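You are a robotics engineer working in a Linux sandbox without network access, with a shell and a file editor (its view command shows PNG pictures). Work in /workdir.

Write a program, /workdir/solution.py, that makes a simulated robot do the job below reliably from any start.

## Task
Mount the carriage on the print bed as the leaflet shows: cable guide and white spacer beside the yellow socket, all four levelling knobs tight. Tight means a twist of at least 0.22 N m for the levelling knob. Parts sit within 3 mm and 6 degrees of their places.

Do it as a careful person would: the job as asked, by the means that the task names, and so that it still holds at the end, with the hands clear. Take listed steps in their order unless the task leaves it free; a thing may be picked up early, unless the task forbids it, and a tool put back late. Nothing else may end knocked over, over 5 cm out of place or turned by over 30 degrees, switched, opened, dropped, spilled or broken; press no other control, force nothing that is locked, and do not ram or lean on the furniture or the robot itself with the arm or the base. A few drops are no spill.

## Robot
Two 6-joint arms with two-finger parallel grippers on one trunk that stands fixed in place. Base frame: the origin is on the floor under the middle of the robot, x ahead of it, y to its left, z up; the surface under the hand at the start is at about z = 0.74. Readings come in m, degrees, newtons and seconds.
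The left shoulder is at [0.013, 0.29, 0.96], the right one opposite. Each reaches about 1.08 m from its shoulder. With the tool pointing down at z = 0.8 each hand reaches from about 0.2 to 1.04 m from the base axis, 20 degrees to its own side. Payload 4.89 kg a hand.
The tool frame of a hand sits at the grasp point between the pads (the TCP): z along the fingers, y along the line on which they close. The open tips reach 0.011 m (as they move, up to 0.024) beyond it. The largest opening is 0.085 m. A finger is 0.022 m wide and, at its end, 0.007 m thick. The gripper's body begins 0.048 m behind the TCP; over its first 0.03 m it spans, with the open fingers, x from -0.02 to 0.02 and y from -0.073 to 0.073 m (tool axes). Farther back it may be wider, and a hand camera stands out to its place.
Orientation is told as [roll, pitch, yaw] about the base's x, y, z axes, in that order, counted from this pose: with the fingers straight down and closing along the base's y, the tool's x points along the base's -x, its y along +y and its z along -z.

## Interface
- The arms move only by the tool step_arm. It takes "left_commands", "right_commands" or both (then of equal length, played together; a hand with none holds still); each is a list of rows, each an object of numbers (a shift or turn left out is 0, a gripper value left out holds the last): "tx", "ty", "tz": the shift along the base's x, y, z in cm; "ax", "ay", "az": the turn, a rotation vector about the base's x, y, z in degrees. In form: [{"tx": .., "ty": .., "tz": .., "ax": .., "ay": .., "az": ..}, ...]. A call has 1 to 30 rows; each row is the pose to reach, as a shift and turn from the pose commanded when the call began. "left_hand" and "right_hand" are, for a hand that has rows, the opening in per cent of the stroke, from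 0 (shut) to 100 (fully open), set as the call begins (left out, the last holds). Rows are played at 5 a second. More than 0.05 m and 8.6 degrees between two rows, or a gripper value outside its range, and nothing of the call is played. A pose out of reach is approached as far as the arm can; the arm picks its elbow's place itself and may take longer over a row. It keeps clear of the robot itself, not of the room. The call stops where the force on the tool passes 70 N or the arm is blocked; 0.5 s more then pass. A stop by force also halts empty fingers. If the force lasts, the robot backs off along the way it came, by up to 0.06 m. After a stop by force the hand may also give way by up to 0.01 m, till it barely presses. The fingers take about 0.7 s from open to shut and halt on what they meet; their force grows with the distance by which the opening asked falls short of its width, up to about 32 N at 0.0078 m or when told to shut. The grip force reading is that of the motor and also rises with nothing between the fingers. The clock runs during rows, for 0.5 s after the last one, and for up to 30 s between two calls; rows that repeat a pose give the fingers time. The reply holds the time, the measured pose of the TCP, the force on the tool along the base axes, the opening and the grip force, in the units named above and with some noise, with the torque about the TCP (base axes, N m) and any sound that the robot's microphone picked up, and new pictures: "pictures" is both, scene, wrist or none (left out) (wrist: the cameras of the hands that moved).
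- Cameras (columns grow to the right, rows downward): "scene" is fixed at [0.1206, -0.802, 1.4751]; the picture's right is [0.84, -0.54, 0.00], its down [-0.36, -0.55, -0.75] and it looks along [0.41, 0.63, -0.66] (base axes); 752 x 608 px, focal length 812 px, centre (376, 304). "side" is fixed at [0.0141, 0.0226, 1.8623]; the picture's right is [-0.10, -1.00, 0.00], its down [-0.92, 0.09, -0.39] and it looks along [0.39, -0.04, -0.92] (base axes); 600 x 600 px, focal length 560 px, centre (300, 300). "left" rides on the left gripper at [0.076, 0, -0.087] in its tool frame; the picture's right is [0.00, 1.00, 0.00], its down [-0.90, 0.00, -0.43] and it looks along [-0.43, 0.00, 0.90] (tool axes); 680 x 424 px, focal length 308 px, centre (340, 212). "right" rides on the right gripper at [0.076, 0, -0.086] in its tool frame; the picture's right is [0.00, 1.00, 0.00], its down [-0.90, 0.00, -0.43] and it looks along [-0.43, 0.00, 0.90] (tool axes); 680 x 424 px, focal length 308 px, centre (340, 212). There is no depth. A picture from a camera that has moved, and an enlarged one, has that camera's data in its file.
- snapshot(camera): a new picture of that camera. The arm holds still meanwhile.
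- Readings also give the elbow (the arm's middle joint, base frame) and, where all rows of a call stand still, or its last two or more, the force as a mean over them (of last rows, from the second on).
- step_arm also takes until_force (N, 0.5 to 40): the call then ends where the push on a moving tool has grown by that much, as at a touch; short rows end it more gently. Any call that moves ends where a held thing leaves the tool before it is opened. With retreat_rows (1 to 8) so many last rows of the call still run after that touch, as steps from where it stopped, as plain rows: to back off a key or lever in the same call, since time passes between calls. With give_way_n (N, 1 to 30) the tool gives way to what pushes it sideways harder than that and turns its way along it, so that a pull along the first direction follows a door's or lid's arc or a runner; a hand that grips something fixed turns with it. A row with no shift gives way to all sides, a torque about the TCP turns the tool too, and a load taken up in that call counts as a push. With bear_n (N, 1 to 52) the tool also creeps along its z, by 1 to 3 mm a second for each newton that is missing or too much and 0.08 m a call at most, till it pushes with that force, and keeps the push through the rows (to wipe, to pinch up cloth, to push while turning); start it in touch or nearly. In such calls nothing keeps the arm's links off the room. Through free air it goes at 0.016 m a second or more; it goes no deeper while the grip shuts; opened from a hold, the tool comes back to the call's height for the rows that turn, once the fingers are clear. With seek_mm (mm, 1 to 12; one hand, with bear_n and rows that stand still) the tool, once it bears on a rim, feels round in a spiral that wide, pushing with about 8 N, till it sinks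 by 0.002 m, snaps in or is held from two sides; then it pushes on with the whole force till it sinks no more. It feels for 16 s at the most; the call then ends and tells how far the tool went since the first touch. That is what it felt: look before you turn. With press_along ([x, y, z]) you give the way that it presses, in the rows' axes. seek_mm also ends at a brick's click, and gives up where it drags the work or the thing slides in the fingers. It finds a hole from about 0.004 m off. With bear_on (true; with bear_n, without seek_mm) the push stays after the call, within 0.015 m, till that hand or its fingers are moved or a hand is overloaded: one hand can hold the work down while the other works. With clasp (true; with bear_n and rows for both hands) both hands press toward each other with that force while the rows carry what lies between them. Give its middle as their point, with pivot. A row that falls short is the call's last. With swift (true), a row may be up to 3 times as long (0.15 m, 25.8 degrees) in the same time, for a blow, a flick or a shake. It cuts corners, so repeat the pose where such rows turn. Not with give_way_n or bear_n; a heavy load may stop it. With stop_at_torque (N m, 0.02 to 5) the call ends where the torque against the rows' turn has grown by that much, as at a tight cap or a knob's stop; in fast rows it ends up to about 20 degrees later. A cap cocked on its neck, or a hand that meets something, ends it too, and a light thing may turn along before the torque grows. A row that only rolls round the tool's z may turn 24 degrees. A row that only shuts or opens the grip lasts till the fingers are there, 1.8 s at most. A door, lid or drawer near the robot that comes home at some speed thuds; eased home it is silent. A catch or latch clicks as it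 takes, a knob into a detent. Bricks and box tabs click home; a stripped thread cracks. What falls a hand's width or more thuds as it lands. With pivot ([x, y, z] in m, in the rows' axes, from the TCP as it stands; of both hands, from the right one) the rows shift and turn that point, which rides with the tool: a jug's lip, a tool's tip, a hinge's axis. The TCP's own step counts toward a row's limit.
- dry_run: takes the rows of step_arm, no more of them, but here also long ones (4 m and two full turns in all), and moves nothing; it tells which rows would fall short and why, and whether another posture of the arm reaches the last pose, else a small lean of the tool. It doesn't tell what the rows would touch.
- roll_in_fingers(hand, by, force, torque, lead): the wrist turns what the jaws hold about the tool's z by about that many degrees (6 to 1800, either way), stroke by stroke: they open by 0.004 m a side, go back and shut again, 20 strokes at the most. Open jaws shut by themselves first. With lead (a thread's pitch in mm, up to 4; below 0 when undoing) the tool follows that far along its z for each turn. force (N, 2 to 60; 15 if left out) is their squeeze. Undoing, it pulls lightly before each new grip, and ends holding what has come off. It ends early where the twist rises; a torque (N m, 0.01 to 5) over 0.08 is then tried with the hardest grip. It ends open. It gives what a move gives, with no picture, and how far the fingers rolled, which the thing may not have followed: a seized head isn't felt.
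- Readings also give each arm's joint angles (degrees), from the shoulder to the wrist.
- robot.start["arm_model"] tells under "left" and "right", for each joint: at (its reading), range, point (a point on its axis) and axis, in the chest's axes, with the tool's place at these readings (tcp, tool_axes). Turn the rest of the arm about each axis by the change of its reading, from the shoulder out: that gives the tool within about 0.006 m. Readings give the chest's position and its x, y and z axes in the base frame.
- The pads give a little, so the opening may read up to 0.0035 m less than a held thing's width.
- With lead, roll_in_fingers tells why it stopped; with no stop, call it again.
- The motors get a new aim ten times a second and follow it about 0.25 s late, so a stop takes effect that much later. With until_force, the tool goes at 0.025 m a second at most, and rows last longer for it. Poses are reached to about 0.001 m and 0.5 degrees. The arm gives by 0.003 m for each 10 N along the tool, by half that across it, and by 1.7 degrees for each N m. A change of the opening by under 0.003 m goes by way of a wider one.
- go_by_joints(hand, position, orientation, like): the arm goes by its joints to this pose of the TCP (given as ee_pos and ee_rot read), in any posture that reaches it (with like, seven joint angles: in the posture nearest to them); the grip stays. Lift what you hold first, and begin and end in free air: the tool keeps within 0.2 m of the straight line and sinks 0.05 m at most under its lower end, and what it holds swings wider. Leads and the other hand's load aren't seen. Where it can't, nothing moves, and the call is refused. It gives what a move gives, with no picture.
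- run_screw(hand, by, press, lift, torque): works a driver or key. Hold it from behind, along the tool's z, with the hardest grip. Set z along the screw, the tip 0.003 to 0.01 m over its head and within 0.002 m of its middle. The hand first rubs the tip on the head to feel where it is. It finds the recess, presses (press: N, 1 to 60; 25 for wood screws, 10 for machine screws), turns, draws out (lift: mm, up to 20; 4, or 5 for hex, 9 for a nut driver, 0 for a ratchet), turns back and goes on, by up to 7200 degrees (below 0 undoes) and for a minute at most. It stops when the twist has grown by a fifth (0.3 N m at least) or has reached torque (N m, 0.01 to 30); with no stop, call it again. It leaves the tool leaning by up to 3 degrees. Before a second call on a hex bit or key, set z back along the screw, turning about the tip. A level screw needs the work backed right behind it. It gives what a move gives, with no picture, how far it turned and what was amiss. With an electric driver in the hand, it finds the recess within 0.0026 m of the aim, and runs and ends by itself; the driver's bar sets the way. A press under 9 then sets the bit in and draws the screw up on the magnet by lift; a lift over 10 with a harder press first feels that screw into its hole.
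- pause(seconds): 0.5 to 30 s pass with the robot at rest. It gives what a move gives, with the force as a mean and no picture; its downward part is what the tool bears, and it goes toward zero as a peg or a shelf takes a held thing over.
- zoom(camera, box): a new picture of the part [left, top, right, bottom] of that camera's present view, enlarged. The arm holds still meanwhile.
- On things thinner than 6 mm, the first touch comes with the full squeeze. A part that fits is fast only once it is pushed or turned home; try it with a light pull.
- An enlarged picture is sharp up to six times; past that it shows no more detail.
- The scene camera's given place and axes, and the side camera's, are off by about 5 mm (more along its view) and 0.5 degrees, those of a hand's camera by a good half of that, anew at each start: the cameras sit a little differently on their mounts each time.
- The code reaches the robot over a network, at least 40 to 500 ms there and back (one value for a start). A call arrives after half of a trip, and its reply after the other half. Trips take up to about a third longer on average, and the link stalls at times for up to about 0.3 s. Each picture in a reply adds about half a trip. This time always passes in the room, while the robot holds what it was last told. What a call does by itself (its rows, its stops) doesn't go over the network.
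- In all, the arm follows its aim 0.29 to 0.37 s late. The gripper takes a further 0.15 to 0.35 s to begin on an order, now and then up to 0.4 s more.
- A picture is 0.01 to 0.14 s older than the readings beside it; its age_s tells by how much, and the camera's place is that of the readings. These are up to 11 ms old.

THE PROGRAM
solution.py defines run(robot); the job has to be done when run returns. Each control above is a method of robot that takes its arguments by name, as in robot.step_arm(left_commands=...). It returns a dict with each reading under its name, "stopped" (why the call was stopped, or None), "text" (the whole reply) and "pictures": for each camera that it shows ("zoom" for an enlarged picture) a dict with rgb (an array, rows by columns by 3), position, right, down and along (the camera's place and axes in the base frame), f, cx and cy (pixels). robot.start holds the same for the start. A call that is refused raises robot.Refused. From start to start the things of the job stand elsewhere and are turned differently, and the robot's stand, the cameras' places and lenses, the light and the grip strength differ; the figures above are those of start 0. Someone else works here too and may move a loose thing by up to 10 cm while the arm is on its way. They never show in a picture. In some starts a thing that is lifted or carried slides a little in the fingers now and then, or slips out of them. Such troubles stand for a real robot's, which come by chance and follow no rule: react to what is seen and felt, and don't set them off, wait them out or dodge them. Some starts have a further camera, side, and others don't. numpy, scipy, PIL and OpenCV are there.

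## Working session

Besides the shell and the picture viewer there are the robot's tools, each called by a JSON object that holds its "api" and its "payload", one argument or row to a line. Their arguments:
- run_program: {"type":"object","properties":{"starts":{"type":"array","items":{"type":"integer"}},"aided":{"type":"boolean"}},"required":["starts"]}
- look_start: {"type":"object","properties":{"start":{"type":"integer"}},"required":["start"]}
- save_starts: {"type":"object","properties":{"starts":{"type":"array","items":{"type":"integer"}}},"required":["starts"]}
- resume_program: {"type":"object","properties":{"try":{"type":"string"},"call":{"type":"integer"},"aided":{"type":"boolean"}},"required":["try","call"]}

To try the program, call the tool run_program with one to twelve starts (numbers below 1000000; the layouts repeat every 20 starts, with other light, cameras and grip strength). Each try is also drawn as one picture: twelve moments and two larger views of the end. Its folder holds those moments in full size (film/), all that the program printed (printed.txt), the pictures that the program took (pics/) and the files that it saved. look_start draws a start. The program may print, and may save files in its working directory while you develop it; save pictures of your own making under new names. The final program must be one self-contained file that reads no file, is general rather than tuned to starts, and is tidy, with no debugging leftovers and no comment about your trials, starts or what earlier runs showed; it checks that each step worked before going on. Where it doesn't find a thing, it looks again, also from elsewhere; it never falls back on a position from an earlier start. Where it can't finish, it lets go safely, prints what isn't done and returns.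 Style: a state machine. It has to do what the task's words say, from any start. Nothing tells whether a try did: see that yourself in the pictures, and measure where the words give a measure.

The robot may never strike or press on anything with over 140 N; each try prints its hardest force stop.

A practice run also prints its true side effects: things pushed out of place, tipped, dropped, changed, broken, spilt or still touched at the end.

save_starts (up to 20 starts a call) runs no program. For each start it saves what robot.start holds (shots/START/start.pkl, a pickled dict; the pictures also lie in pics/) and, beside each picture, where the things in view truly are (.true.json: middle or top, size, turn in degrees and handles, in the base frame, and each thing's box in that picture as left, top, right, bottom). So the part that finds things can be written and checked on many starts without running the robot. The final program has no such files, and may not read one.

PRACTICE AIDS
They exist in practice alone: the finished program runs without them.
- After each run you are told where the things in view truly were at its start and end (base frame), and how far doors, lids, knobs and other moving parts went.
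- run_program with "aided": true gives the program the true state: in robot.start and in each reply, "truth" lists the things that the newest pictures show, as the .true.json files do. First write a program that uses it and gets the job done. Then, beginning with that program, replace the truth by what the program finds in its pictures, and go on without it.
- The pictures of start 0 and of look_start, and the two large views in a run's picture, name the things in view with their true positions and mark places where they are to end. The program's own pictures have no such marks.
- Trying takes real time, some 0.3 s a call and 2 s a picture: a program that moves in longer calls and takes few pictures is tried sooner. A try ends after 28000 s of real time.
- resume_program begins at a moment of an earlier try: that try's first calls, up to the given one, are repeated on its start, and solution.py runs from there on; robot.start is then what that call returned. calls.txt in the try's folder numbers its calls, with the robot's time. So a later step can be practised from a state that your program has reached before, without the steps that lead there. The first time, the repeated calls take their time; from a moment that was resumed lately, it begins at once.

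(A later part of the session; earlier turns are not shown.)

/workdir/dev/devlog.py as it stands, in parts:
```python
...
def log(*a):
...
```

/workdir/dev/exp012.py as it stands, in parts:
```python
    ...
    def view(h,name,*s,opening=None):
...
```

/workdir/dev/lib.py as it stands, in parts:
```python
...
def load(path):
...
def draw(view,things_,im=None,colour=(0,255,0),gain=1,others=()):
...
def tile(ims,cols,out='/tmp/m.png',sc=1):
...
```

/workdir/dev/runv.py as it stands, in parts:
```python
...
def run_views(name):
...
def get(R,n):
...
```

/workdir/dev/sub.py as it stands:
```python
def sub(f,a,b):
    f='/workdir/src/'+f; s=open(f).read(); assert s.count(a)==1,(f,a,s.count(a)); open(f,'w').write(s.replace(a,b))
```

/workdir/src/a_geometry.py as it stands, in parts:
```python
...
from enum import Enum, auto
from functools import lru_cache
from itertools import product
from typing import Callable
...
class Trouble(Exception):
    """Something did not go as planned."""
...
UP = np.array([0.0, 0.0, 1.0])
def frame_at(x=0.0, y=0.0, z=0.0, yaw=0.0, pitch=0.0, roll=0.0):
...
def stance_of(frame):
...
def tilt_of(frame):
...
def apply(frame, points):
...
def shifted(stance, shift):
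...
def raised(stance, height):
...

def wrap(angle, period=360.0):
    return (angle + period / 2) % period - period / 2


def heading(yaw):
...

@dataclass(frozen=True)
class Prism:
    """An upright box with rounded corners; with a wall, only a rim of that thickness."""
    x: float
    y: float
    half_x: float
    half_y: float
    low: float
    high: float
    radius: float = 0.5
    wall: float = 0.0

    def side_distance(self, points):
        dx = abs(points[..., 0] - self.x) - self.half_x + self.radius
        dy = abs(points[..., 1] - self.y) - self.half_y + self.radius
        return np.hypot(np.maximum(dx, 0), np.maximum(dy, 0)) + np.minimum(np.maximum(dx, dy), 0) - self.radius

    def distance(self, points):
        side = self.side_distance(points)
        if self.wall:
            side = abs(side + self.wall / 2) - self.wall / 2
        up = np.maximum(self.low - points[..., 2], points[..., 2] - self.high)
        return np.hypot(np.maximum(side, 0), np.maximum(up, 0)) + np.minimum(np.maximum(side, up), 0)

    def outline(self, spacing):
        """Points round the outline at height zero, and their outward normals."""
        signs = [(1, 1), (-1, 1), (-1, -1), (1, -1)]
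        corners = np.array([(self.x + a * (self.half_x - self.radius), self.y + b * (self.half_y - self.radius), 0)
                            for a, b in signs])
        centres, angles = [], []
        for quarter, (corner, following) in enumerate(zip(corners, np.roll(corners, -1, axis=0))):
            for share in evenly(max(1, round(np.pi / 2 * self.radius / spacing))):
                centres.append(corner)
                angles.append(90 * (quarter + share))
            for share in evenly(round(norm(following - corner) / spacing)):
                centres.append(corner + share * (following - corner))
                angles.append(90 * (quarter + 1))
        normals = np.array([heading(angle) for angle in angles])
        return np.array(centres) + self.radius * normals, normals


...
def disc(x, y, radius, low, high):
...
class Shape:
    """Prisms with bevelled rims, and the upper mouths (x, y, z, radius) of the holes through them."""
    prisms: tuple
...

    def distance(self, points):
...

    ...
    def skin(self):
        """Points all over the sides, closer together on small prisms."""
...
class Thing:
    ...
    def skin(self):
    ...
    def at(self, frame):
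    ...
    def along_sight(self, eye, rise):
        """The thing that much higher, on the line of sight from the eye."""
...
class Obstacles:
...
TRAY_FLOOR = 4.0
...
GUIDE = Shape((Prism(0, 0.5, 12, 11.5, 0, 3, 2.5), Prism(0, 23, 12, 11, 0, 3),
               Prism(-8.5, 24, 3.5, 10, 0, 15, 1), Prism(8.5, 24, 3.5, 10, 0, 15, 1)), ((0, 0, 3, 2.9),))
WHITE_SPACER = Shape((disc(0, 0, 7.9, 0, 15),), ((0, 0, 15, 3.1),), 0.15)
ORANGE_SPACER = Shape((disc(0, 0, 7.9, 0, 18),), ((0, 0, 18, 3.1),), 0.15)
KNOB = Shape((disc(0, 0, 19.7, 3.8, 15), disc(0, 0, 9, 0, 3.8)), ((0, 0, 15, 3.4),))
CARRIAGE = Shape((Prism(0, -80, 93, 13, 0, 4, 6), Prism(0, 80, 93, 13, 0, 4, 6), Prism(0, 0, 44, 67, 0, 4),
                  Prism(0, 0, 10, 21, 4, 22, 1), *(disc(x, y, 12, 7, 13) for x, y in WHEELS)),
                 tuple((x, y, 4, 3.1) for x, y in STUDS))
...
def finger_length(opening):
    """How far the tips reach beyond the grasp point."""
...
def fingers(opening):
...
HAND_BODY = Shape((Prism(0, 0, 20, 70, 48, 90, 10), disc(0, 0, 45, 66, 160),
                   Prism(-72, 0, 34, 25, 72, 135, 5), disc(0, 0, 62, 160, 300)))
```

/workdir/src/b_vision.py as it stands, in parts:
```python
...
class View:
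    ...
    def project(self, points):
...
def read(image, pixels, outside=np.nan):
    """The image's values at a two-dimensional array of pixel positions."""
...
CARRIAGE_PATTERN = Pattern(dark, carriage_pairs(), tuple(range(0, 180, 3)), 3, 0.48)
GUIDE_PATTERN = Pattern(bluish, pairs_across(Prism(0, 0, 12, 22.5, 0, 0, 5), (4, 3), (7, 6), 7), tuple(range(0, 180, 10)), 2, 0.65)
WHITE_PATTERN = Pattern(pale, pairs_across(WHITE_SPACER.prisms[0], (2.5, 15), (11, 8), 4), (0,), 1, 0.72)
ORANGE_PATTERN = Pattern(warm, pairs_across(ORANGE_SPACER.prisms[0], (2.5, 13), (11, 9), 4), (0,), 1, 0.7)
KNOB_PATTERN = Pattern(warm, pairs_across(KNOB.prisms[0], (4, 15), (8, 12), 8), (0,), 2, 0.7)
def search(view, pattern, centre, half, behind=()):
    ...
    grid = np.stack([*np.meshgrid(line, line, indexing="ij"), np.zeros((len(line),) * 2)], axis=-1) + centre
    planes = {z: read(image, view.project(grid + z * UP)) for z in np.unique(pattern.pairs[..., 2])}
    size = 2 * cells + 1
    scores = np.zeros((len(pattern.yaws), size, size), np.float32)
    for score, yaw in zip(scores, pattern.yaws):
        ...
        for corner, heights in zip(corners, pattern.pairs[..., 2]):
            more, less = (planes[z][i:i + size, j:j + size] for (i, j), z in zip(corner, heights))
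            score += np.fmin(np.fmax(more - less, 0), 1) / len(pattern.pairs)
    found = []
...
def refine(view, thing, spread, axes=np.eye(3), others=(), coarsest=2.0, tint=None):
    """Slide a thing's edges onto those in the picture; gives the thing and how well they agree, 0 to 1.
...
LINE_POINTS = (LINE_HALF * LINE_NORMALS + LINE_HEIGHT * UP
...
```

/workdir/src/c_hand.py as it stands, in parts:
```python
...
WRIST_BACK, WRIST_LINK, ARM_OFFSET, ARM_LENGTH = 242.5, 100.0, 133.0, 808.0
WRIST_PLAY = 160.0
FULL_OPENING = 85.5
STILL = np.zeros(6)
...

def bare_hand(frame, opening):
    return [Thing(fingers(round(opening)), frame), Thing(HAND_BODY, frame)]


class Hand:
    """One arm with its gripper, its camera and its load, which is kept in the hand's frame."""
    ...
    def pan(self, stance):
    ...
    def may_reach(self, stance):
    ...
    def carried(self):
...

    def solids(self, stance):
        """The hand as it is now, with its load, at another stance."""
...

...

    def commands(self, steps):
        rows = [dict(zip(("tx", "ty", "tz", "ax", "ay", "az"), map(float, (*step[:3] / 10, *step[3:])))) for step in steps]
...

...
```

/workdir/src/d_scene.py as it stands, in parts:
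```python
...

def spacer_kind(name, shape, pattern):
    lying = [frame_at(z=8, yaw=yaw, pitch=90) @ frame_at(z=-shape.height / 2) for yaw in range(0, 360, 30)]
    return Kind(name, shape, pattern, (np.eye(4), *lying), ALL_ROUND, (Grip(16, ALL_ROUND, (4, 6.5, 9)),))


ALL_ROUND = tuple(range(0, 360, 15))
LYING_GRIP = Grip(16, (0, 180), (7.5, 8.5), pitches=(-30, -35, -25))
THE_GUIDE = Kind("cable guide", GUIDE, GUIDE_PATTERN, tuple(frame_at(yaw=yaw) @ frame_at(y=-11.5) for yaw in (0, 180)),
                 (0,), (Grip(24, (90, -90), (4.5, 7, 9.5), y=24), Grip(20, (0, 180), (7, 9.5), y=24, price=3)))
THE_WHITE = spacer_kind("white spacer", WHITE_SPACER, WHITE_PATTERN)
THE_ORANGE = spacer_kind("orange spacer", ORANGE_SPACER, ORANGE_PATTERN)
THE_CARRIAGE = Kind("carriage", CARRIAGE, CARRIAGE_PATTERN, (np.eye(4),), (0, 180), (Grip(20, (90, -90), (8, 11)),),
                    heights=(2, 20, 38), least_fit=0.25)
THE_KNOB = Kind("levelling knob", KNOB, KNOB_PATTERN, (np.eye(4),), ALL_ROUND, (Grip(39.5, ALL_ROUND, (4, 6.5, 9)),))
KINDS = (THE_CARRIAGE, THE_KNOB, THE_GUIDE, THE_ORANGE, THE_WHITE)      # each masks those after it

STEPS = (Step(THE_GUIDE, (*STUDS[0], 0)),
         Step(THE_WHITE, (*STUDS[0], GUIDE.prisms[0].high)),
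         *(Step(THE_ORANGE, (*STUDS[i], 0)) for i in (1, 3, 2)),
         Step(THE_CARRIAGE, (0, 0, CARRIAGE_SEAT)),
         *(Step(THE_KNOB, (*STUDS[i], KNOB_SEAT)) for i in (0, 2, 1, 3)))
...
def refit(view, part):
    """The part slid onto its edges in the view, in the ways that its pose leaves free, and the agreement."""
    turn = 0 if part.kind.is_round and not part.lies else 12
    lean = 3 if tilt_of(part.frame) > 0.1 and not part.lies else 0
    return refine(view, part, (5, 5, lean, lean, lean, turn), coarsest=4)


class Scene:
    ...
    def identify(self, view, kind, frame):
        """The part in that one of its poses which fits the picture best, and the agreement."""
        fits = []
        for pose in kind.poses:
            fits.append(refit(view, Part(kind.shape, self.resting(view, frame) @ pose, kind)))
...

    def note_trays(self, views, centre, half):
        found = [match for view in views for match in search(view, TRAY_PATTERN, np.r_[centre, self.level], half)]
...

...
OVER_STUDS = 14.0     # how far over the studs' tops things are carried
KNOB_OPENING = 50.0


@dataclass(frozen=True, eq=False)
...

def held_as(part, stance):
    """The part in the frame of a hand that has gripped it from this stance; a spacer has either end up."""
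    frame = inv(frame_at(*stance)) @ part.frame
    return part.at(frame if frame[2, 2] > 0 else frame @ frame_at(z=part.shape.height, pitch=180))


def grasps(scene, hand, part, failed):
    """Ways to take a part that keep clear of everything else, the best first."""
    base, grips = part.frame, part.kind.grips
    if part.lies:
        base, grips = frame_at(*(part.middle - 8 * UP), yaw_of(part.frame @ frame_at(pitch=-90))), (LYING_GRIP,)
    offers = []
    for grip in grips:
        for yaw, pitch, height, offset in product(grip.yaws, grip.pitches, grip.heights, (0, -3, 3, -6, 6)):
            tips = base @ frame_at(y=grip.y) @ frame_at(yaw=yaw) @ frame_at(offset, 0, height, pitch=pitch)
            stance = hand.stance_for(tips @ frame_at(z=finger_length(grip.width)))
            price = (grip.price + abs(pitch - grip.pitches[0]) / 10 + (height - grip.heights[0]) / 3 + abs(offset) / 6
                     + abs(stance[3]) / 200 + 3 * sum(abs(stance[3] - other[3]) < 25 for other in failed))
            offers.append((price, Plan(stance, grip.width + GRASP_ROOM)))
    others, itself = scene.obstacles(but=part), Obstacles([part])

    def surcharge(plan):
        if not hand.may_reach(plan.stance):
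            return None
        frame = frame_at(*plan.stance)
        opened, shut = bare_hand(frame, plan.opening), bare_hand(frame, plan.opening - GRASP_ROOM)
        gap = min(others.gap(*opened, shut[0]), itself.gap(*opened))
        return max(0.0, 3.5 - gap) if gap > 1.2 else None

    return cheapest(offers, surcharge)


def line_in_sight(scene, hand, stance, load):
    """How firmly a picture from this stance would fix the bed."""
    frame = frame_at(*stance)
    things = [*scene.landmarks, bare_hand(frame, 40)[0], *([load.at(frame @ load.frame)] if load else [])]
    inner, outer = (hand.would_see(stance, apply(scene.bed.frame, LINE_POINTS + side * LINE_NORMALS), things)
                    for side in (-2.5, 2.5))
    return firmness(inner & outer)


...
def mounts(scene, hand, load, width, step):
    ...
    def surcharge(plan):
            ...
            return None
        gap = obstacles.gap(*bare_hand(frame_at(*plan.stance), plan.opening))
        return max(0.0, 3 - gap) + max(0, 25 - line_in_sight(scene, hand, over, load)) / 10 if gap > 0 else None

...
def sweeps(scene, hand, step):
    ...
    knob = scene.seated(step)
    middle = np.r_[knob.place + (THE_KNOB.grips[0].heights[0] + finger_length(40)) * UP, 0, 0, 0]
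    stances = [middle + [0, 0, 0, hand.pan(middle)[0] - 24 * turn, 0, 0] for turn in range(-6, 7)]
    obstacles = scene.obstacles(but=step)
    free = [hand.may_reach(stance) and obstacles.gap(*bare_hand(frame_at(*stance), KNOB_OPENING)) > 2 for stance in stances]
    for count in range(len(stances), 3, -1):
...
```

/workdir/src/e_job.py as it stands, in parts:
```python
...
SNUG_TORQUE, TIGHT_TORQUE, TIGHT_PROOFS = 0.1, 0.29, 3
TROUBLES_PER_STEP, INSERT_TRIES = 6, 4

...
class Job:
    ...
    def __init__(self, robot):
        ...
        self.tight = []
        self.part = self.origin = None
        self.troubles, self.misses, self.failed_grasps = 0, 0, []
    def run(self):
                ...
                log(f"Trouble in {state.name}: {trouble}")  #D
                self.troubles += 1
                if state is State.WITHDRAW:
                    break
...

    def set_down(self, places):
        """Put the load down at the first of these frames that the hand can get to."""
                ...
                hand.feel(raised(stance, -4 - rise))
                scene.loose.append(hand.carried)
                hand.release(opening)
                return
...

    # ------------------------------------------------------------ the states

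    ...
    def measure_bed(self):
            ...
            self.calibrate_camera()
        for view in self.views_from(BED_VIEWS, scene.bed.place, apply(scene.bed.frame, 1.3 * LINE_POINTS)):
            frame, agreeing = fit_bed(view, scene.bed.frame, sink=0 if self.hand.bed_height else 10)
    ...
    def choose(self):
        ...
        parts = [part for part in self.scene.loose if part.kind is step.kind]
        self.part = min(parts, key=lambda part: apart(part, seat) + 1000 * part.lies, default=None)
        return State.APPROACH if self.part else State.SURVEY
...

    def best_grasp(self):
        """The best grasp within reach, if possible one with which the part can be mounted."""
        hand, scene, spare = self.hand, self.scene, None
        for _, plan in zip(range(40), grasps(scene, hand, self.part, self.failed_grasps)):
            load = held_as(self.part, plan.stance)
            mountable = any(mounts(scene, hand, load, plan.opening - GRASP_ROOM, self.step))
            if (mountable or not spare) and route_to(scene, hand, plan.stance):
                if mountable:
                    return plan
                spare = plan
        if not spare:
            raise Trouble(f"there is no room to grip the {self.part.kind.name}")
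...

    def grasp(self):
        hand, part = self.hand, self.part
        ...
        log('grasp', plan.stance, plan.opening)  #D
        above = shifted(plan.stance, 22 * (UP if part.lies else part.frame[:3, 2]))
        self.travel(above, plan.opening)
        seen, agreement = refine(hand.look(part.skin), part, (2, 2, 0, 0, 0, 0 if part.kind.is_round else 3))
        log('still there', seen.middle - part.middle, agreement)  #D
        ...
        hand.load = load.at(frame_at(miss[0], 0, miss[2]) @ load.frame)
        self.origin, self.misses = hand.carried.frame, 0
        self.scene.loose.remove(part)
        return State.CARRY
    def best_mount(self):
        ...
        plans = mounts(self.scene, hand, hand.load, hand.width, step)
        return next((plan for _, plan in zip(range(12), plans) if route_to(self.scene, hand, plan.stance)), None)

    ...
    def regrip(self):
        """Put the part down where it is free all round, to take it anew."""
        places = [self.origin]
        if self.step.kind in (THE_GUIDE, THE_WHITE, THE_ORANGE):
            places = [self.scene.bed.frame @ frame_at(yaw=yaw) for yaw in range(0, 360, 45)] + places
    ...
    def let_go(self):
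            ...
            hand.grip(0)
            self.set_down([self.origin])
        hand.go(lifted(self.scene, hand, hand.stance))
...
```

```bash
cd /workdir; for s in 1 13; do grep -A40 "DROP" runs/021_start$s/log.txt | grep -E "PIC|seen cable|Trouble" | tail -9 | cut -c1-130; done; for s in 16 17; do grep -B9 -m2 "knob is not where" runs/021_start$s/log.txt | grep -E "PIC|seen|lean|still|Trouble" | tail -6 | cut -c1-130; done;  grep -B12 -m1 "no room" runs/021_start18/log.txt | grep -E "PIC|seen or|lean|still|Trouble" | cut -c1-130;  grep -B12 -m1 "not where" runs/021_start18/log.txt | grep -E "PIC|seen or|lean|still|Trouble" | cut -c1-130; grep -B40 -m1 "no orange spacer" runs/021_start14/log.txt | grep -E "PIC|seen or|Trouble" | cut -c1-130
```

```text
[101] Trouble in CARRY: the part slipped out of the fingers
[108] PIC 15 right [ 503.3 -102.  1130.4    0.2   19.8    0. ] 85.3
[112] PIC 16 right [ 449.1   24.8 1100.9   -0.1  -11.8    0.3] 85.3
[114] PIC 17 right [439.6  49.4 999.2   0.    7.9  -0.1] 85.3
[114] PIC 18 right [439.6  49.4 999.2   0.    7.9  -0.1] 85.3
[119] PIC 19 right [ 441.1 -279.4 1058.4   -0.1   25.    -0.1] 85.3
[122] PIC 20 right [ 444.1 -278.2 1058.9   -0.1   -0.1    0.1] 85.3
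[122]    seen cable guide [259.38 -58.   746.47] -149 0 0.35
[92] Trouble in CARRY: the part slipped out of the fingers
[98] PIC 15 right [ 501.2 -101.6 1131.     0.1   20.2    0.3] 85.2
[102] PIC 16 right [ 386.9  -11.1 1101.     0.1  -12.1    0. ] 85.2
[104] PIC 17 right [376.   20.1 999.8   0.1   7.7  -0.1] 85.2
[104] PIC 18 right [376.   20.1 999.8   0.1   7.7  -0.1] 85.2
[109] PIC 19 right [ 377.4 -309.5 1060.    -0.1   25.3    0.1] 85.2
[112] PIC 20 right [ 378.3 -313.4 1061.4   -0.1    0.1    0. ] 85.2
[112]    seen cable guide [529.06 -32.1  747.98] 80 0 0.26
[1246]    seen levelling knob [ 594.97 -172.98  751.46] 0 0 0.6
[1246]    seen levelling knob [ 532.58 -105.35  751.46] 0 0 0.59
[1246]    seen levelling knob [ 601.95 -135.05  751.46] 0 0 0.31
[1252] PIC 138 right [ 602.  -135.3  791.3   60.    -0.2   -0.3] 47.4
[1252] still there [-0.22 -0.37  0.  ] 0.15
[1252] Trouble in GRASP: the levelling knob is not where it was
[1090] Trouble in GRASP: the levelling knob is not where it was
[1117] PIC 119 right [ 360.3 -189.1  861.5    0.    -0.1    0. ] 47.4
[1117]    seen levelling knob [ 358.5  -187.58  751.31] 0 0 0.51
[1122] PIC 120 right [ 360.5 -188.1  791.2    0.    -0.1    0. ] 47.4
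[1122] still there [-1.59  0.41  0.  ] 0.22
[1122] Trouble in GRASP: the levelling knob is not where it was
[400] PIC 51 right [313.6 103.  829.4  -1.    0.    0.1] 22.9
[400] PIC 52 right [313.6 103.  829.4  -1.    0.    0.1] 22.9
[400] Trouble in APPROACH: there is no room to grip the orange spacer
[308] PIC 39 right [ 347.2 -390.9  861.5    0.1    0.2    0.1] 24.1
[308]    seen orange spacer [ 347.52 -391.51  752.75] 0 0 0.59
[316] PIC 40 right [ 347.4 -390.8  793.6    0.1   -0.1   -0.1] 24.1
[316] still there [0.85 0.19 0.  ] -0.0
[316] Trouble in GRASP: the orange spacer is not where it was
[381]    seen orange spacer [ 479.74 -202.11  752.38] -54 90 0.18
[396] PIC 57 right [ 432.1  -80.  1061.     0.4   25.2   -0.1] 85.1
[399] PIC 58 right [ 427.6  -84.1 1060.2    0.1   -0.1    0.2] 85.1
[414] PIC 59 right [ 359.1 -404.2 1060.    59.7   19.9   -0.1] 85.1
[418] PIC 60 right [ 550.6 -254.  1059.9  -49.8   15.3    0.1] 85.1
[432] PIC 61 right [ 430.1  218.9 1059.7   -0.    24.8    0. ] 85.1
[435] PIC 62 right [ 428.6  216.2 1061.4   -0.    -0.1    0. ] 85.1
[435] Trouble in SURVEY: no orange spacer is to be seen
```

```bash
cd /workdir/dev; cat > /tmp/m6.py <<'EOF'
from runv import *
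ims=[]
def crop(s,n,name,near):
    R=run_views(f'021_start{s}'); v=get(R,n); im=draw(v,[])
    t=min([t for t in R[n]['truth'] if name in t['name']],key=lambda t:norm(1000*np.array(t['centre'][:2])-near)); print(s,n,t['centre'],t['tilt'],t['yaw'])
    c=v.project(1000*np.array(t['centre'])).astype(int); h=int(45*v.focal/norm(v.eye-1000*np.array(t['centre'])))
    im=np.pad(im,((500,500),(500,500),(0,0)))[500+c[1]-h:500+c[1]+h,500+c[0]-h:500+c[0]+h]
    ims.append(cv2.resize(im,(300,300),interpolation=cv2.INTER_CUBIC))
crop(1,21,'guide',(0,0)); crop(13,21,'guide',(0,0)); crop(16,137,'knob',(602,-135)); crop(17,119,'knob',(360,-188)); crop(18,41,'tall',(337,-118)); crop(14,56,'tall',(480,-200))
R=run_views('021_start4'); ims.append(cv2.resize(draw(get(R,63),[]),(300,300))); ims.append(cv2.resize(draw(get(R,64),[]),(300,300)))
tile(ims,4)
EOF
./py /tmp/m6.py
```

```text
1 21 [0.27, -0.074, 0.747] 180 -149.0
13 21 [0.518, -0.031, 0.747] 180 -103.0
16 137 [0.602, -0.134, 0.759] 157 101.0
17 119 [0.36, -0.188, 0.751] 180 80.0
18 41 [0.337, -0.118, 0.747] 90 65.0
14 56 [0.429, -0.251, 0.753] 0 145.0
```

View /tmp/m.png

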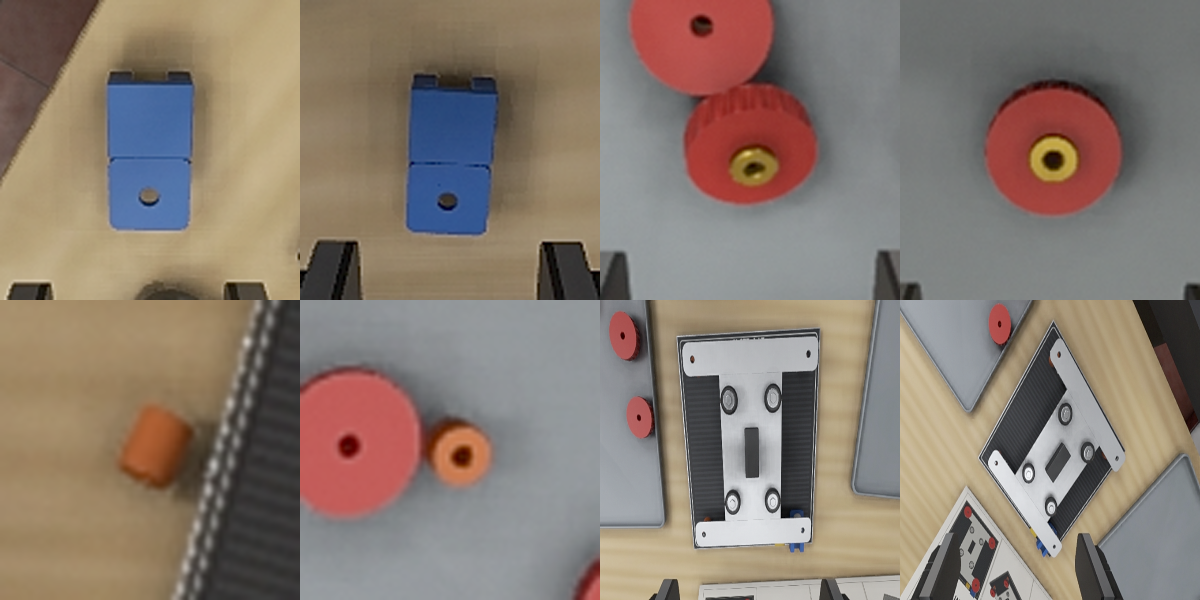

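```bash
cd /workdir; grep -E -B3 -A1 "forearm" runs/021_start16/log.txt | cut -c1-220 | head -14; cd dev; cat > /tmp/m7.py <<'EOF'
from runv import *
S=pickle.load(open('/workdir/shots/16/start.pkl','rb'))
m=S['arm_model']['right']
for k in ('at','range','point','axis','tcp'): print(k,np.array(m[k]).round(3).tolist())
R=run_views('021_start17'); a=draw(get(R,120),[])
import os; print(sorted(os.listdir('/workdir/runs/021_start16/film')))
tile([a],1,sc=0.5)
EOF
./py /tmp/m7.py; grep -E " 3[78][0-9]\.[0-9] s" ../runs/021_start16/calls.txt | head
```

```text
[375] settle 1 0.56
[377]    >> stopped in row 5 (right hand): touch
[377] insert [706.13 186.01 773.02 152.05  64.79   0.1 ] 21.8 6 left 25.38 of 30.7 off [-0.34 -0.07 31.35] [-1.  -0.4 -0.4]
[382]    >> the right forearm leant on something, up to 81 N | hardest press of base, trunk or arm so far: 81 N | stops so far: 1 | stopped in row 3 (right hand): the arm was blocked (forearm on something outside); the c
[382] seek [-1.33 -2.81 17.98 -2.05  0.01 -2.1 ]
[384]    >> the right forearm leant on something, up to 63 N | hardest press of base, trunk or arm so far: 81 N | stops so far: 1
[384] push [-0.53 -1.61 10.18 -3.55  0.21 -3.5 ]
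[384] STATE CARRY the white spacer at (-80, 80) mm on the bed
[384] viewpoints [42, 33, 22, 44, 7, 54]
[389]    >> the right forearm leant on something, up to 64 N | hardest press of base, trunk or arm so far: 81 N | stops so far: 1
[389] Trouble in CARRY: the right hand fell short of its aim
at [-7.08, 22.64, 0.0, 86.82, 109.46, 90.0, -7.08]
range [[-170.0, 170.0], [-95.0, 112.0], [0.0, 0.0], [2.0, 164.0], [-66.0, 273.0], [-170.0, 170.0], [-175.0, 175.0]]
point [[0.06, -0.42, 0.0], [0.077, -0.283, 0.0], [0.077, -0.283, 0.0], [0.223, -0.433, 0.392], [0.59, -0.479, 0.262], [0.606, -0.353, 0.262], [0.705, -0.365, 0.162]]
axis [[0.0, 0.0, 1.0], [0.123, 0.992, 0.0], [0.0, 0.0, 0.0], [0.123, 0.992, 0.0], [-0.123, -0.992, 0.0], [-0.992, 0.123, 0.0], [0.0, 0.0, -1.0]]
tcp [0.705, -0.365, 0.02]
['00_0s.png', '01_40s.png', '02_100s.png', '03_148s.png', '04_250s.png', '05_345s.png', '06_441s.png', '07_633s.png', '08_875s.png', '09_1086s.png', '10_1275s.png', '11_1444s.png']
244 371.0 s dry_run
245 371.2 s dry_run
246 373.4 s step_arm
247 374.9 s step_arm
248 376.7 s step_arm
249 381.9 s step_arm
250 384.3 s step_arm
251 385.6 s dry_run
252 386.9 s dry_run
253 388.8 s step_arm
```

View /tmp/m.png

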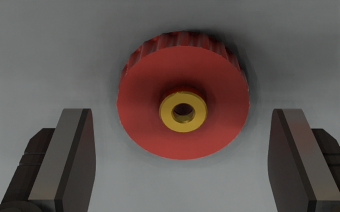

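```bash
cd /workdir/dev; cat > /tmp/e3.py <<'EOF'
from sub import sub
def cut(f,a,b):
    s=open('/workdir/src/'+f).read(); i=s.index(a); return s[i:s.index(b,i)]
G,V,H,D,J='a_geometry.py','b_vision.py','c_hand.py','d_scene.py','e_job.py'
# --- geometry
sub(G,'from itertools import product','from itertools import islice, product')
sub(G,'"""Prisms with bevelled rims, and the upper mouths (x, y, z, radius) of the holes through them."""','"""Prisms with bevelled rims, and the mouths (x, y, z, radius) of the holes through them."""')
sub(G,'Prism(8.5, 24, 3.5, 10, 0, 15, 1)), ((0, 0, 3, 2.9),))','Prism(8.5, 24, 3.5, 10, 0, 15, 1)),\n              ((0, 0, 0, 2.9), (0, 0, 3, 2.9)))')
sub(G,'((0, 0, 15, 3.1),), 0.15)','((0, 0, 0, 3.1), (0, 0, 15, 3.1)), 0.15)')
sub(G,'((0, 0, 18, 3.1),), 0.15)','((0, 0, 0, 3.1), (0, 0, 18, 3.1)), 0.15)')
sub(G,'disc(0, 0, 9, 0, 3.8)), ((0, 0, 15, 3.4),))','disc(0, 0, 6.8, 0, 3.8)), ((0, 0, 0, 3), (0, 0, 15, 3.4)))')
# --- vision
sub(V,'''    planes = {z: read(image, view.project(grid + z * UP)) for z in np.unique(pattern.pairs[..., 2])}
''','''    planes = {z: read(image, view.project(grid + z * UP)) for z in np.unique(pattern.pairs[..., 2])}
    grounds = {z: np.nan_to_num(plane, nan=np.nanmedian(image)) for z, plane in planes.items()}
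''')
sub(V,'''            more, less = (planes[z][i:i + size, j:j + size] for (i, j), z in zip(corner, heights))
''','''            more, less = (layers[z][i:i + size, j:j + size] for layers, (i, j), z in zip((planes, grounds), corner, heights))
''')
# --- hand
sub(H,'''def bare_hand(frame, opening):
    return [Thing(fingers(round(opening)), frame), Thing(HAND_BODY, frame)]


''','')
sub(H,'''WRIST_PLAY = 160.0
''','''WRIST_LINKS = Shape((Prism(35, 0, 85, 45, -45, 45, 20), disc(WRIST_LINK, 0, 60, -55, ARM_OFFSET + 60)))
WRIST_PLAY = 160.0
''')
sub(H,cut(H,'    def solids(self','    def commands(self'),'''    def body(self, stance, opening):
        """The fingers, the hand and the links of the wrist at a stance."""
        frame, leftward = frame_at(*stance), heading(self.pan(stance)[0] + 90)
        back, side = unit(np.cross(frame[:3, 2], leftward)), self.outward * leftward
        wrist = frame_at(*apply(frame, WRIST_BACK * UP))
        wrist[:3, :3] = np.column_stack([back, np.cross(side, back), side])
        return [Thing(fingers(round(opening)), frame), Thing(HAND_BODY, frame), Thing(WRIST_LINKS, wrist)]

    def solids(self, stance):
        """The hand as it is now, with its load, at another stance."""
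        return self.body(stance, self.width) + ([self.load.at(frame_at(*stance) @ self.load.frame)] if self.load else [])

    def step_to(self, stance):
        """Shift and rotation vector from the present stance to another; the turn may exceed half a circle."""
        turn = Rotation.from_matrix((frame_at(*stance) @ inv(self.frame))[:3, :3]).as_rotvec(degrees=True)
        if abs(turn[2] - (stance[3] - self.stance[3])) > 180:
            turn -= 360 * unit(turn)
        return np.r_[stance[:3] - self.stance[:3], turn]

    def steps_to(self, stances):
        return [self.step_to(stance) for stance in stances]

''')
sub(G,'''def wrap(angle''','''def unit(vector):
    return vector / norm(vector)


def wrap(angle''')
# --- scene
sub(D,cut(D,'@dataclass(frozen=True)\nclass Grip','@dataclass(frozen=True)\nclass Step'),'''@dataclass(frozen=True)
class Grip:
    """A way to hold a part: across this width, at this point of it, with the hand at these yaws to it."""
    width: float
    centre: tuple
    yaws: tuple
    price: float = 0.0


@dataclass(frozen=True, eq=False)
class Pose:
    """How a part may rest on a floor, and the yaws to its pattern at which that is tried in a picture."""
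    frame: np.ndarray
    yaws: tuple = (0,)


@dataclass(frozen=True, eq=False)
class Kind:
    name: str
    shape: Shape
    pattern: Pattern
    poses: tuple               # the first is upright
    turns: tuple               # turns about its own z that leave it as it was
    grips: tuple
    either_end_up: bool = False
    heights: tuple = (2,)      # over the table, where it is looked for
    least_fit: float = 0.12

    @property
    def is_round(self):
        return len(self.turns) > 2


@dataclass(eq=False)
class Part(Thing):
    kind: Kind

    @property
    def shows_yaw(self):
        return not self.kind.is_round or abs(self.frame[2, 2]) < 0.7

    @property
    def leans(self):
        return abs(wrap(tilt_of(self.frame), 90)) > 0.1


''')
sub(D,cut(D,'def spacer_kind','KINDS = '),'''def spacer_kind(name, shape, pattern):
    lying = Pose(frame_at(z=8, pitch=90) @ frame_at(z=-shape.height / 2), tuple(range(0, 180, 30)))
    return Kind(name, shape, pattern, (UPRIGHT, lying), ALL_ROUND, (Grip(16, (0, 0, 8), ALL_ROUND),), either_end_up=True)


ALL_ROUND = tuple(range(0, 360, 15))
UPRIGHT = Pose(np.eye(4))
GUIDE_POSES = (Pose(frame_at(y=-11.5), (0, 180)),
               Pose(frame_at(0, -7.5, 34, roll=-90), ()),
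               *(Pose(frame_at(z=12, pitch=pitch) @ frame_at(0, -11.5, -7.5), (0, 180)) for pitch in (90, -90)),
               Pose(frame_at(0, -11.5, 15, pitch=180), (0, 180)))
KNOB_POSES = (UPRIGHT, Pose(frame_at(-9.4, 0, 19.7, pitch=90), ()), Pose(frame_at(z=15, pitch=180)))
THE_GUIDE = Kind("cable guide", GUIDE, GUIDE_PATTERN, GUIDE_POSES, (0,),
                 (Grip(24, (0, 24, 8.5), (90, -90)), Grip(20, (0, 24, 9.5), (0, 180), price=3)))
THE_WHITE = spacer_kind("white spacer", WHITE_SPACER, WHITE_PATTERN)
THE_ORANGE = spacer_kind("orange spacer", ORANGE_SPACER, ORANGE_PATTERN)
THE_CARRIAGE = Kind("carriage", CARRIAGE, CARRIAGE_PATTERN, (UPRIGHT,), (0, 180), (Grip(20, (0, 0, 11.5), (90, -90)),),
                    heights=(2, 20, 38), least_fit=0.25)
THE_KNOB = Kind("levelling knob", KNOB, KNOB_PATTERN, KNOB_POSES, ALL_ROUND, (Grip(39.5, (0, 0, 8), ALL_ROUND),))
''')
sub(D,'''    turn = 0 if part.kind.is_round and not part.lies else 12
    lean = 3 if tilt_of(part.frame) > 0.1 and not part.lies else 0
    return refine(view, part, (5, 5, lean, lean, lean, turn), coarsest=4)
''','''    lean = 3 * part.leans
    return refine(view, part, (5, 5, lean, lean, lean, 12 * part.shows_yaw), coarsest=4)
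''')
sub(D,cut(D,'        fits = []\n        for pose in kind.poses','    def note_trays'),'''        floor, fits = self.resting(view, frame), []
        for pose in kind.poses:
            fits += [refit(view, Part(kind.shape, floor @ frame_at(yaw=yaw) @ pose.frame, kind)) for yaw in pose.yaws]
            if kind.either_end_up and fits[0][1] > GOOD_FIT:
                break
        part, agreement = max(fits, key=fit_quality)
        log('   poses', kind.name, np.array([fit[1] for fit in fits])) if not kind.either_end_up else None  #D
        if kind is THE_CARRIAGE and agreement < 0.45 or kind is THE_KNOB and agreement < GOOD_FIT:
            for rise in (5, 20, 35):
                spread = (8, 8, 12, 8, 8, 5 * part.shows_yaw)
                leaning, leaning_agreement = refine(view, part.along_sight(view.eye, rise), spread, coarsest=8)
                log('   leaning', kind.name, stance_of(leaning.frame), agreement, leaning_agreement)  #D
                fits.append((leaning, leaning_agreement - 0.07))
        return max(fits, key=fit_quality)

''')
sub(D,cut(D,'def held_as','def line_in_sight'),'''def held_as(part, stance):
    """The part in the frame of a hand that has gripped it from this stance."""
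    frame = inv(frame_at(*stance)) @ part.frame
    if part.kind.either_end_up and frame[2, 2] < 0:
        frame = frame @ frame_at(z=part.shape.height, pitch=180)
    return part.at(frame)


def grip_frames(part, grip):
    """Frames at the grip's centre, with y along the line on which the fingers close and x level."""
    for yaw in grip.yaws:
        x, y, z = part.frame[:3, :3] @ heading(yaw + 90)
        if abs(z) < (0.45 if part.leans else 0.01):
            yield frame_at(*apply(part.frame, grip.centre), np.degrees(np.arctan2(-x, y)), 0, np.degrees(np.arcsin(z)))


def grasps(scene, hand, part, failed):
    """Ways to take a part that keep clear of everything else, one for each direction, the best first.

    The tilt that a part needs to come upright is shared between taking it and leaving it.
    """
    offers = []
    for grip in part.kind.grips:
        for frame, pitch in product(grip_frames(part, grip), (0, 10, -10, 20, -20, 30, -30, 35, -35)):
            stance = hand.stance_for(frame @ frame_at(pitch=pitch) @ frame_at(z=finger_length(grip.width)))
            price = (grip.price + (pitch ** 2 + tilt_of(held_as(part, stance).frame) ** 2) / 200 + abs(stance[3]) / 200
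                     + 3 * sum(abs(stance[3] - other[3]) < 25 for other in failed))
            for depth, offset in product((4, 2, 0.5, -1), (0, -3, 3, -6, 6)):
                plan = Plan(shifted(stance, frame[:3, :3] @ (offset, 0, -depth)), grip.width + GRASP_ROOM)
                offers.append((price - depth / 3 + abs(offset) / 6, plan))
    others, itself, directions = scene.obstacles(but=part), Obstacles([part]), set()

    def surcharge(plan):
        if tuple(plan.stance[3:]) in directions or not hand.may_reach(plan.stance):
            return None
        opened, shut = hand.body(plan.stance, plan.opening), hand.body(plan.stance, plan.opening - GRASP_ROOM)
        gap = min(others.gap(*opened, shut[0]), itself.gap(*opened))
        return max(0.0, 3.5 - gap) + 10 * (gap < 1.2) if gap > 0 else None

    for plan in cheapest(offers, surcharge):
        if tuple(plan.stance[3:]) not in directions:
            directions.add(tuple(plan.stance[3:]))
            yield plan


def rests(scene, hand, load, width):
    """Ways to put a load down where it is free all round, upright if that can be done; the best first."""
    offers, parts = [], [*scene.loose, *map(scene.seated, scene.done)]
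    floors = [scene.bed.frame, *(tray.frame @ frame_at(z=TRAY_FLOOR) for tray in scene.trays)]
    for floor, x, y in product(floors, (0, -55, 55), (0, -55, 55)):
        spot = floor @ frame_at(x, y)
        room = min([60, *(part.distance(spot[:3, 3] + 12 * UP) for part in parts)])
        for pose, yaw in product(load.kind.poses[:2], range(0, 360, 45)):
            frame = spot @ frame_at(yaw=yaw) @ pose.frame @ inv(load.frame)
            if tilt_of(frame) < MOST_TILT:
                stance = hand.stance_for(frame)
                price = (tilt_of(pose.frame) - room / 4 + (abs(x) + abs(y)) / 50 + abs(stance[3] - hand.pan(stance)[0]) / 50
                         + norm((spot - floors[0])[:3, 3]) / 100)
                offers += [(price + 3 * drop, Plan(raised(stance, drop), width + GRASP_ROOM, drop)) for drop in (0, 3, 9)]
    obstacles = scene.obstacles()

    def surcharge(plan):
        if not hand.may_reach(plan.stance):
            return None
        lifted_load = load.at(frame_at(*raised(plan.stance, 3)) @ load.frame)
        return 0.0 if obstacles.gap(*hand.body(plan.stance, plan.opening)) > 0 and obstacles.gap(lifted_load) > 2 else None

    return cheapest(offers, surcharge)


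''')
sub(D,'KNOB_OPENING = 50.0\n','KNOB_OPENING = 50.0\nMOST_TILT = 66.0      # of the hand\n')
sub(D,'*scene.landmarks, bare_hand(frame, 40)[0],','*scene.landmarks, Thing(fingers(40), frame),')
sub(D,'''    offers = []
    for turn, (drop, room)''','''    if tilt_of(load.frame) > MOST_TILT:
        return iter(())
    offers = []
    for turn, (drop, room)''')
sub(D,'obstacles.gap(*bare_hand(frame_at(*plan.stance), plan.opening))\n        return max(0.0, 3 - gap)','obstacles.gap(*hand.body(plan.stance, plan.opening))\n        return max(0.0, 3 - gap)')
sub(D,'(THE_KNOB.grips[0].heights[0] + finger_length(40))','(4 + finger_length(40))')
sub(D,'bare_hand(frame_at(*stance), KNOB_OPENING)','hand.body(stance, KNOB_OPENING)')
# --- job
sub(J,'self.part = self.origin = None','self.part = None')
sub(J,'TROUBLES_PER_STEP, INSERT_TRIES = 6, 4','TROUBLES_PER_STEP, INSERT_TRIES = 8, 4')
sub(J,cut(J,'    def set_down(self','    # ------------------------------------------------------------ the states'),'''    def set_down(self):
        """Put the load down at a free place or, if the hand gets to none, right where it is."""
        hand, scene = self.hand, self.scene
        for plan in islice(rests(scene, hand, hand.load, hand.width), 20):
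            if route := route_to(scene, hand, raised(plan.stance, 15)):
                hand.go(*route)
                break
        lowest = hand.carried.skin[:, 2].min()
        hand.feel(raised(hand.stance, scene.level - lowest - 3))
        log('set down', hand.stance, stance_of(hand.carried.frame))  #D
        part = hand.carried
        floor = scene.floor_under(part.middle)
        pose = min(part.kind.poses[:2], key=lambda pose: abs(tilt_of(pose.frame) - tilt_of(part.frame)))
        scene.loose.append(part)
        hand.release(hand.width + GRASP_ROOM)

''')
sub(J,'''        floor = scene.floor_under(part.middle)
        pose = min(part.kind.poses[:2], key=lambda pose: abs(tilt_of(pose.frame) - tilt_of(part.frame)))
        scene.loose.append(part)
''','''        scene.loose.append(part)
''')
sub(J,'''        part = hand.carried
        scene.loose.append(part)
''','''        scene.loose.append(hand.carried)
''')
sub(J,'1000 * part.lies','10 * tilt_of(part.frame)')
sub(J,cut(J,'    def best_grasp(self','    def grasp(self'),'''    def best_grasp(self):
        """The best grasp with which the part can be mounted or, failing that, put down more handily."""
        hand, scene = self.hand, self.scene
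        for ways_on in (partial(mounts, step=self.step), rests):
            for plan in islice(grasps(scene, hand, self.part, self.failed_grasps), 16):
                load, width = held_as(self.part, plan.stance), plan.opening - GRASP_ROOM
                if any(ways_on(scene, hand, load, width)) and route_to(scene, hand, plan.stance):
                    return plan
        raise Trouble(f"there is no room to grip the {self.part.kind.name}")

''')
sub(G,'from functools import lru_cache','from functools import lru_cache, partial')
sub(J,'''        above = shifted(plan.stance, 22 * (UP if part.lies else part.frame[:3, 2]))
''','''        across = frame_at(*plan.stance)[:3, 1]
        above = shifted(plan.stance, 22 * (UP - across[2] * across))
''')
sub(J,'(2, 2, 0, 0, 0, 0 if part.kind.is_round else 3))','(2, 2, 0, 0, 0, 3 * part.shows_yaw))')
sub(J,'        self.origin, self.misses = hand.carried.frame, 0\n','        self.misses = 0\n')
sub(J,'for _, plan in zip(range(12), plans) if','for plan in islice(plans, 12) if')
sub(J,cut(J,'        places = [self.origin]\n','        self.troubles += 1\n        return State.CHOOSE if'),'        self.set_down()\n')
sub(J,'self.set_down([self.origin])','self.set_down()')
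sub(J,'''        for view in self.views_from(BED_VIEWS, scene.bed.place, apply(scene.bed.frame, 1.3 * LINE_POINTS)):''','''        for view in self.views_from(BED_VIEWS + CALIBRATION_VIEWS, scene.bed.place, apply(scene.bed.frame, 1.3 * LINE_POINTS)):''')
EOF
./py /tmp/e3.py; python build.py dev; grep -n "bare_hand\|\.lies\|origin" ../src/*.py
```

```text
1636 lines
../src/a_geometry.py:56:    """The frame shifted by step[:3] and turned about its origin by the rotation vector step[3:]."""
```

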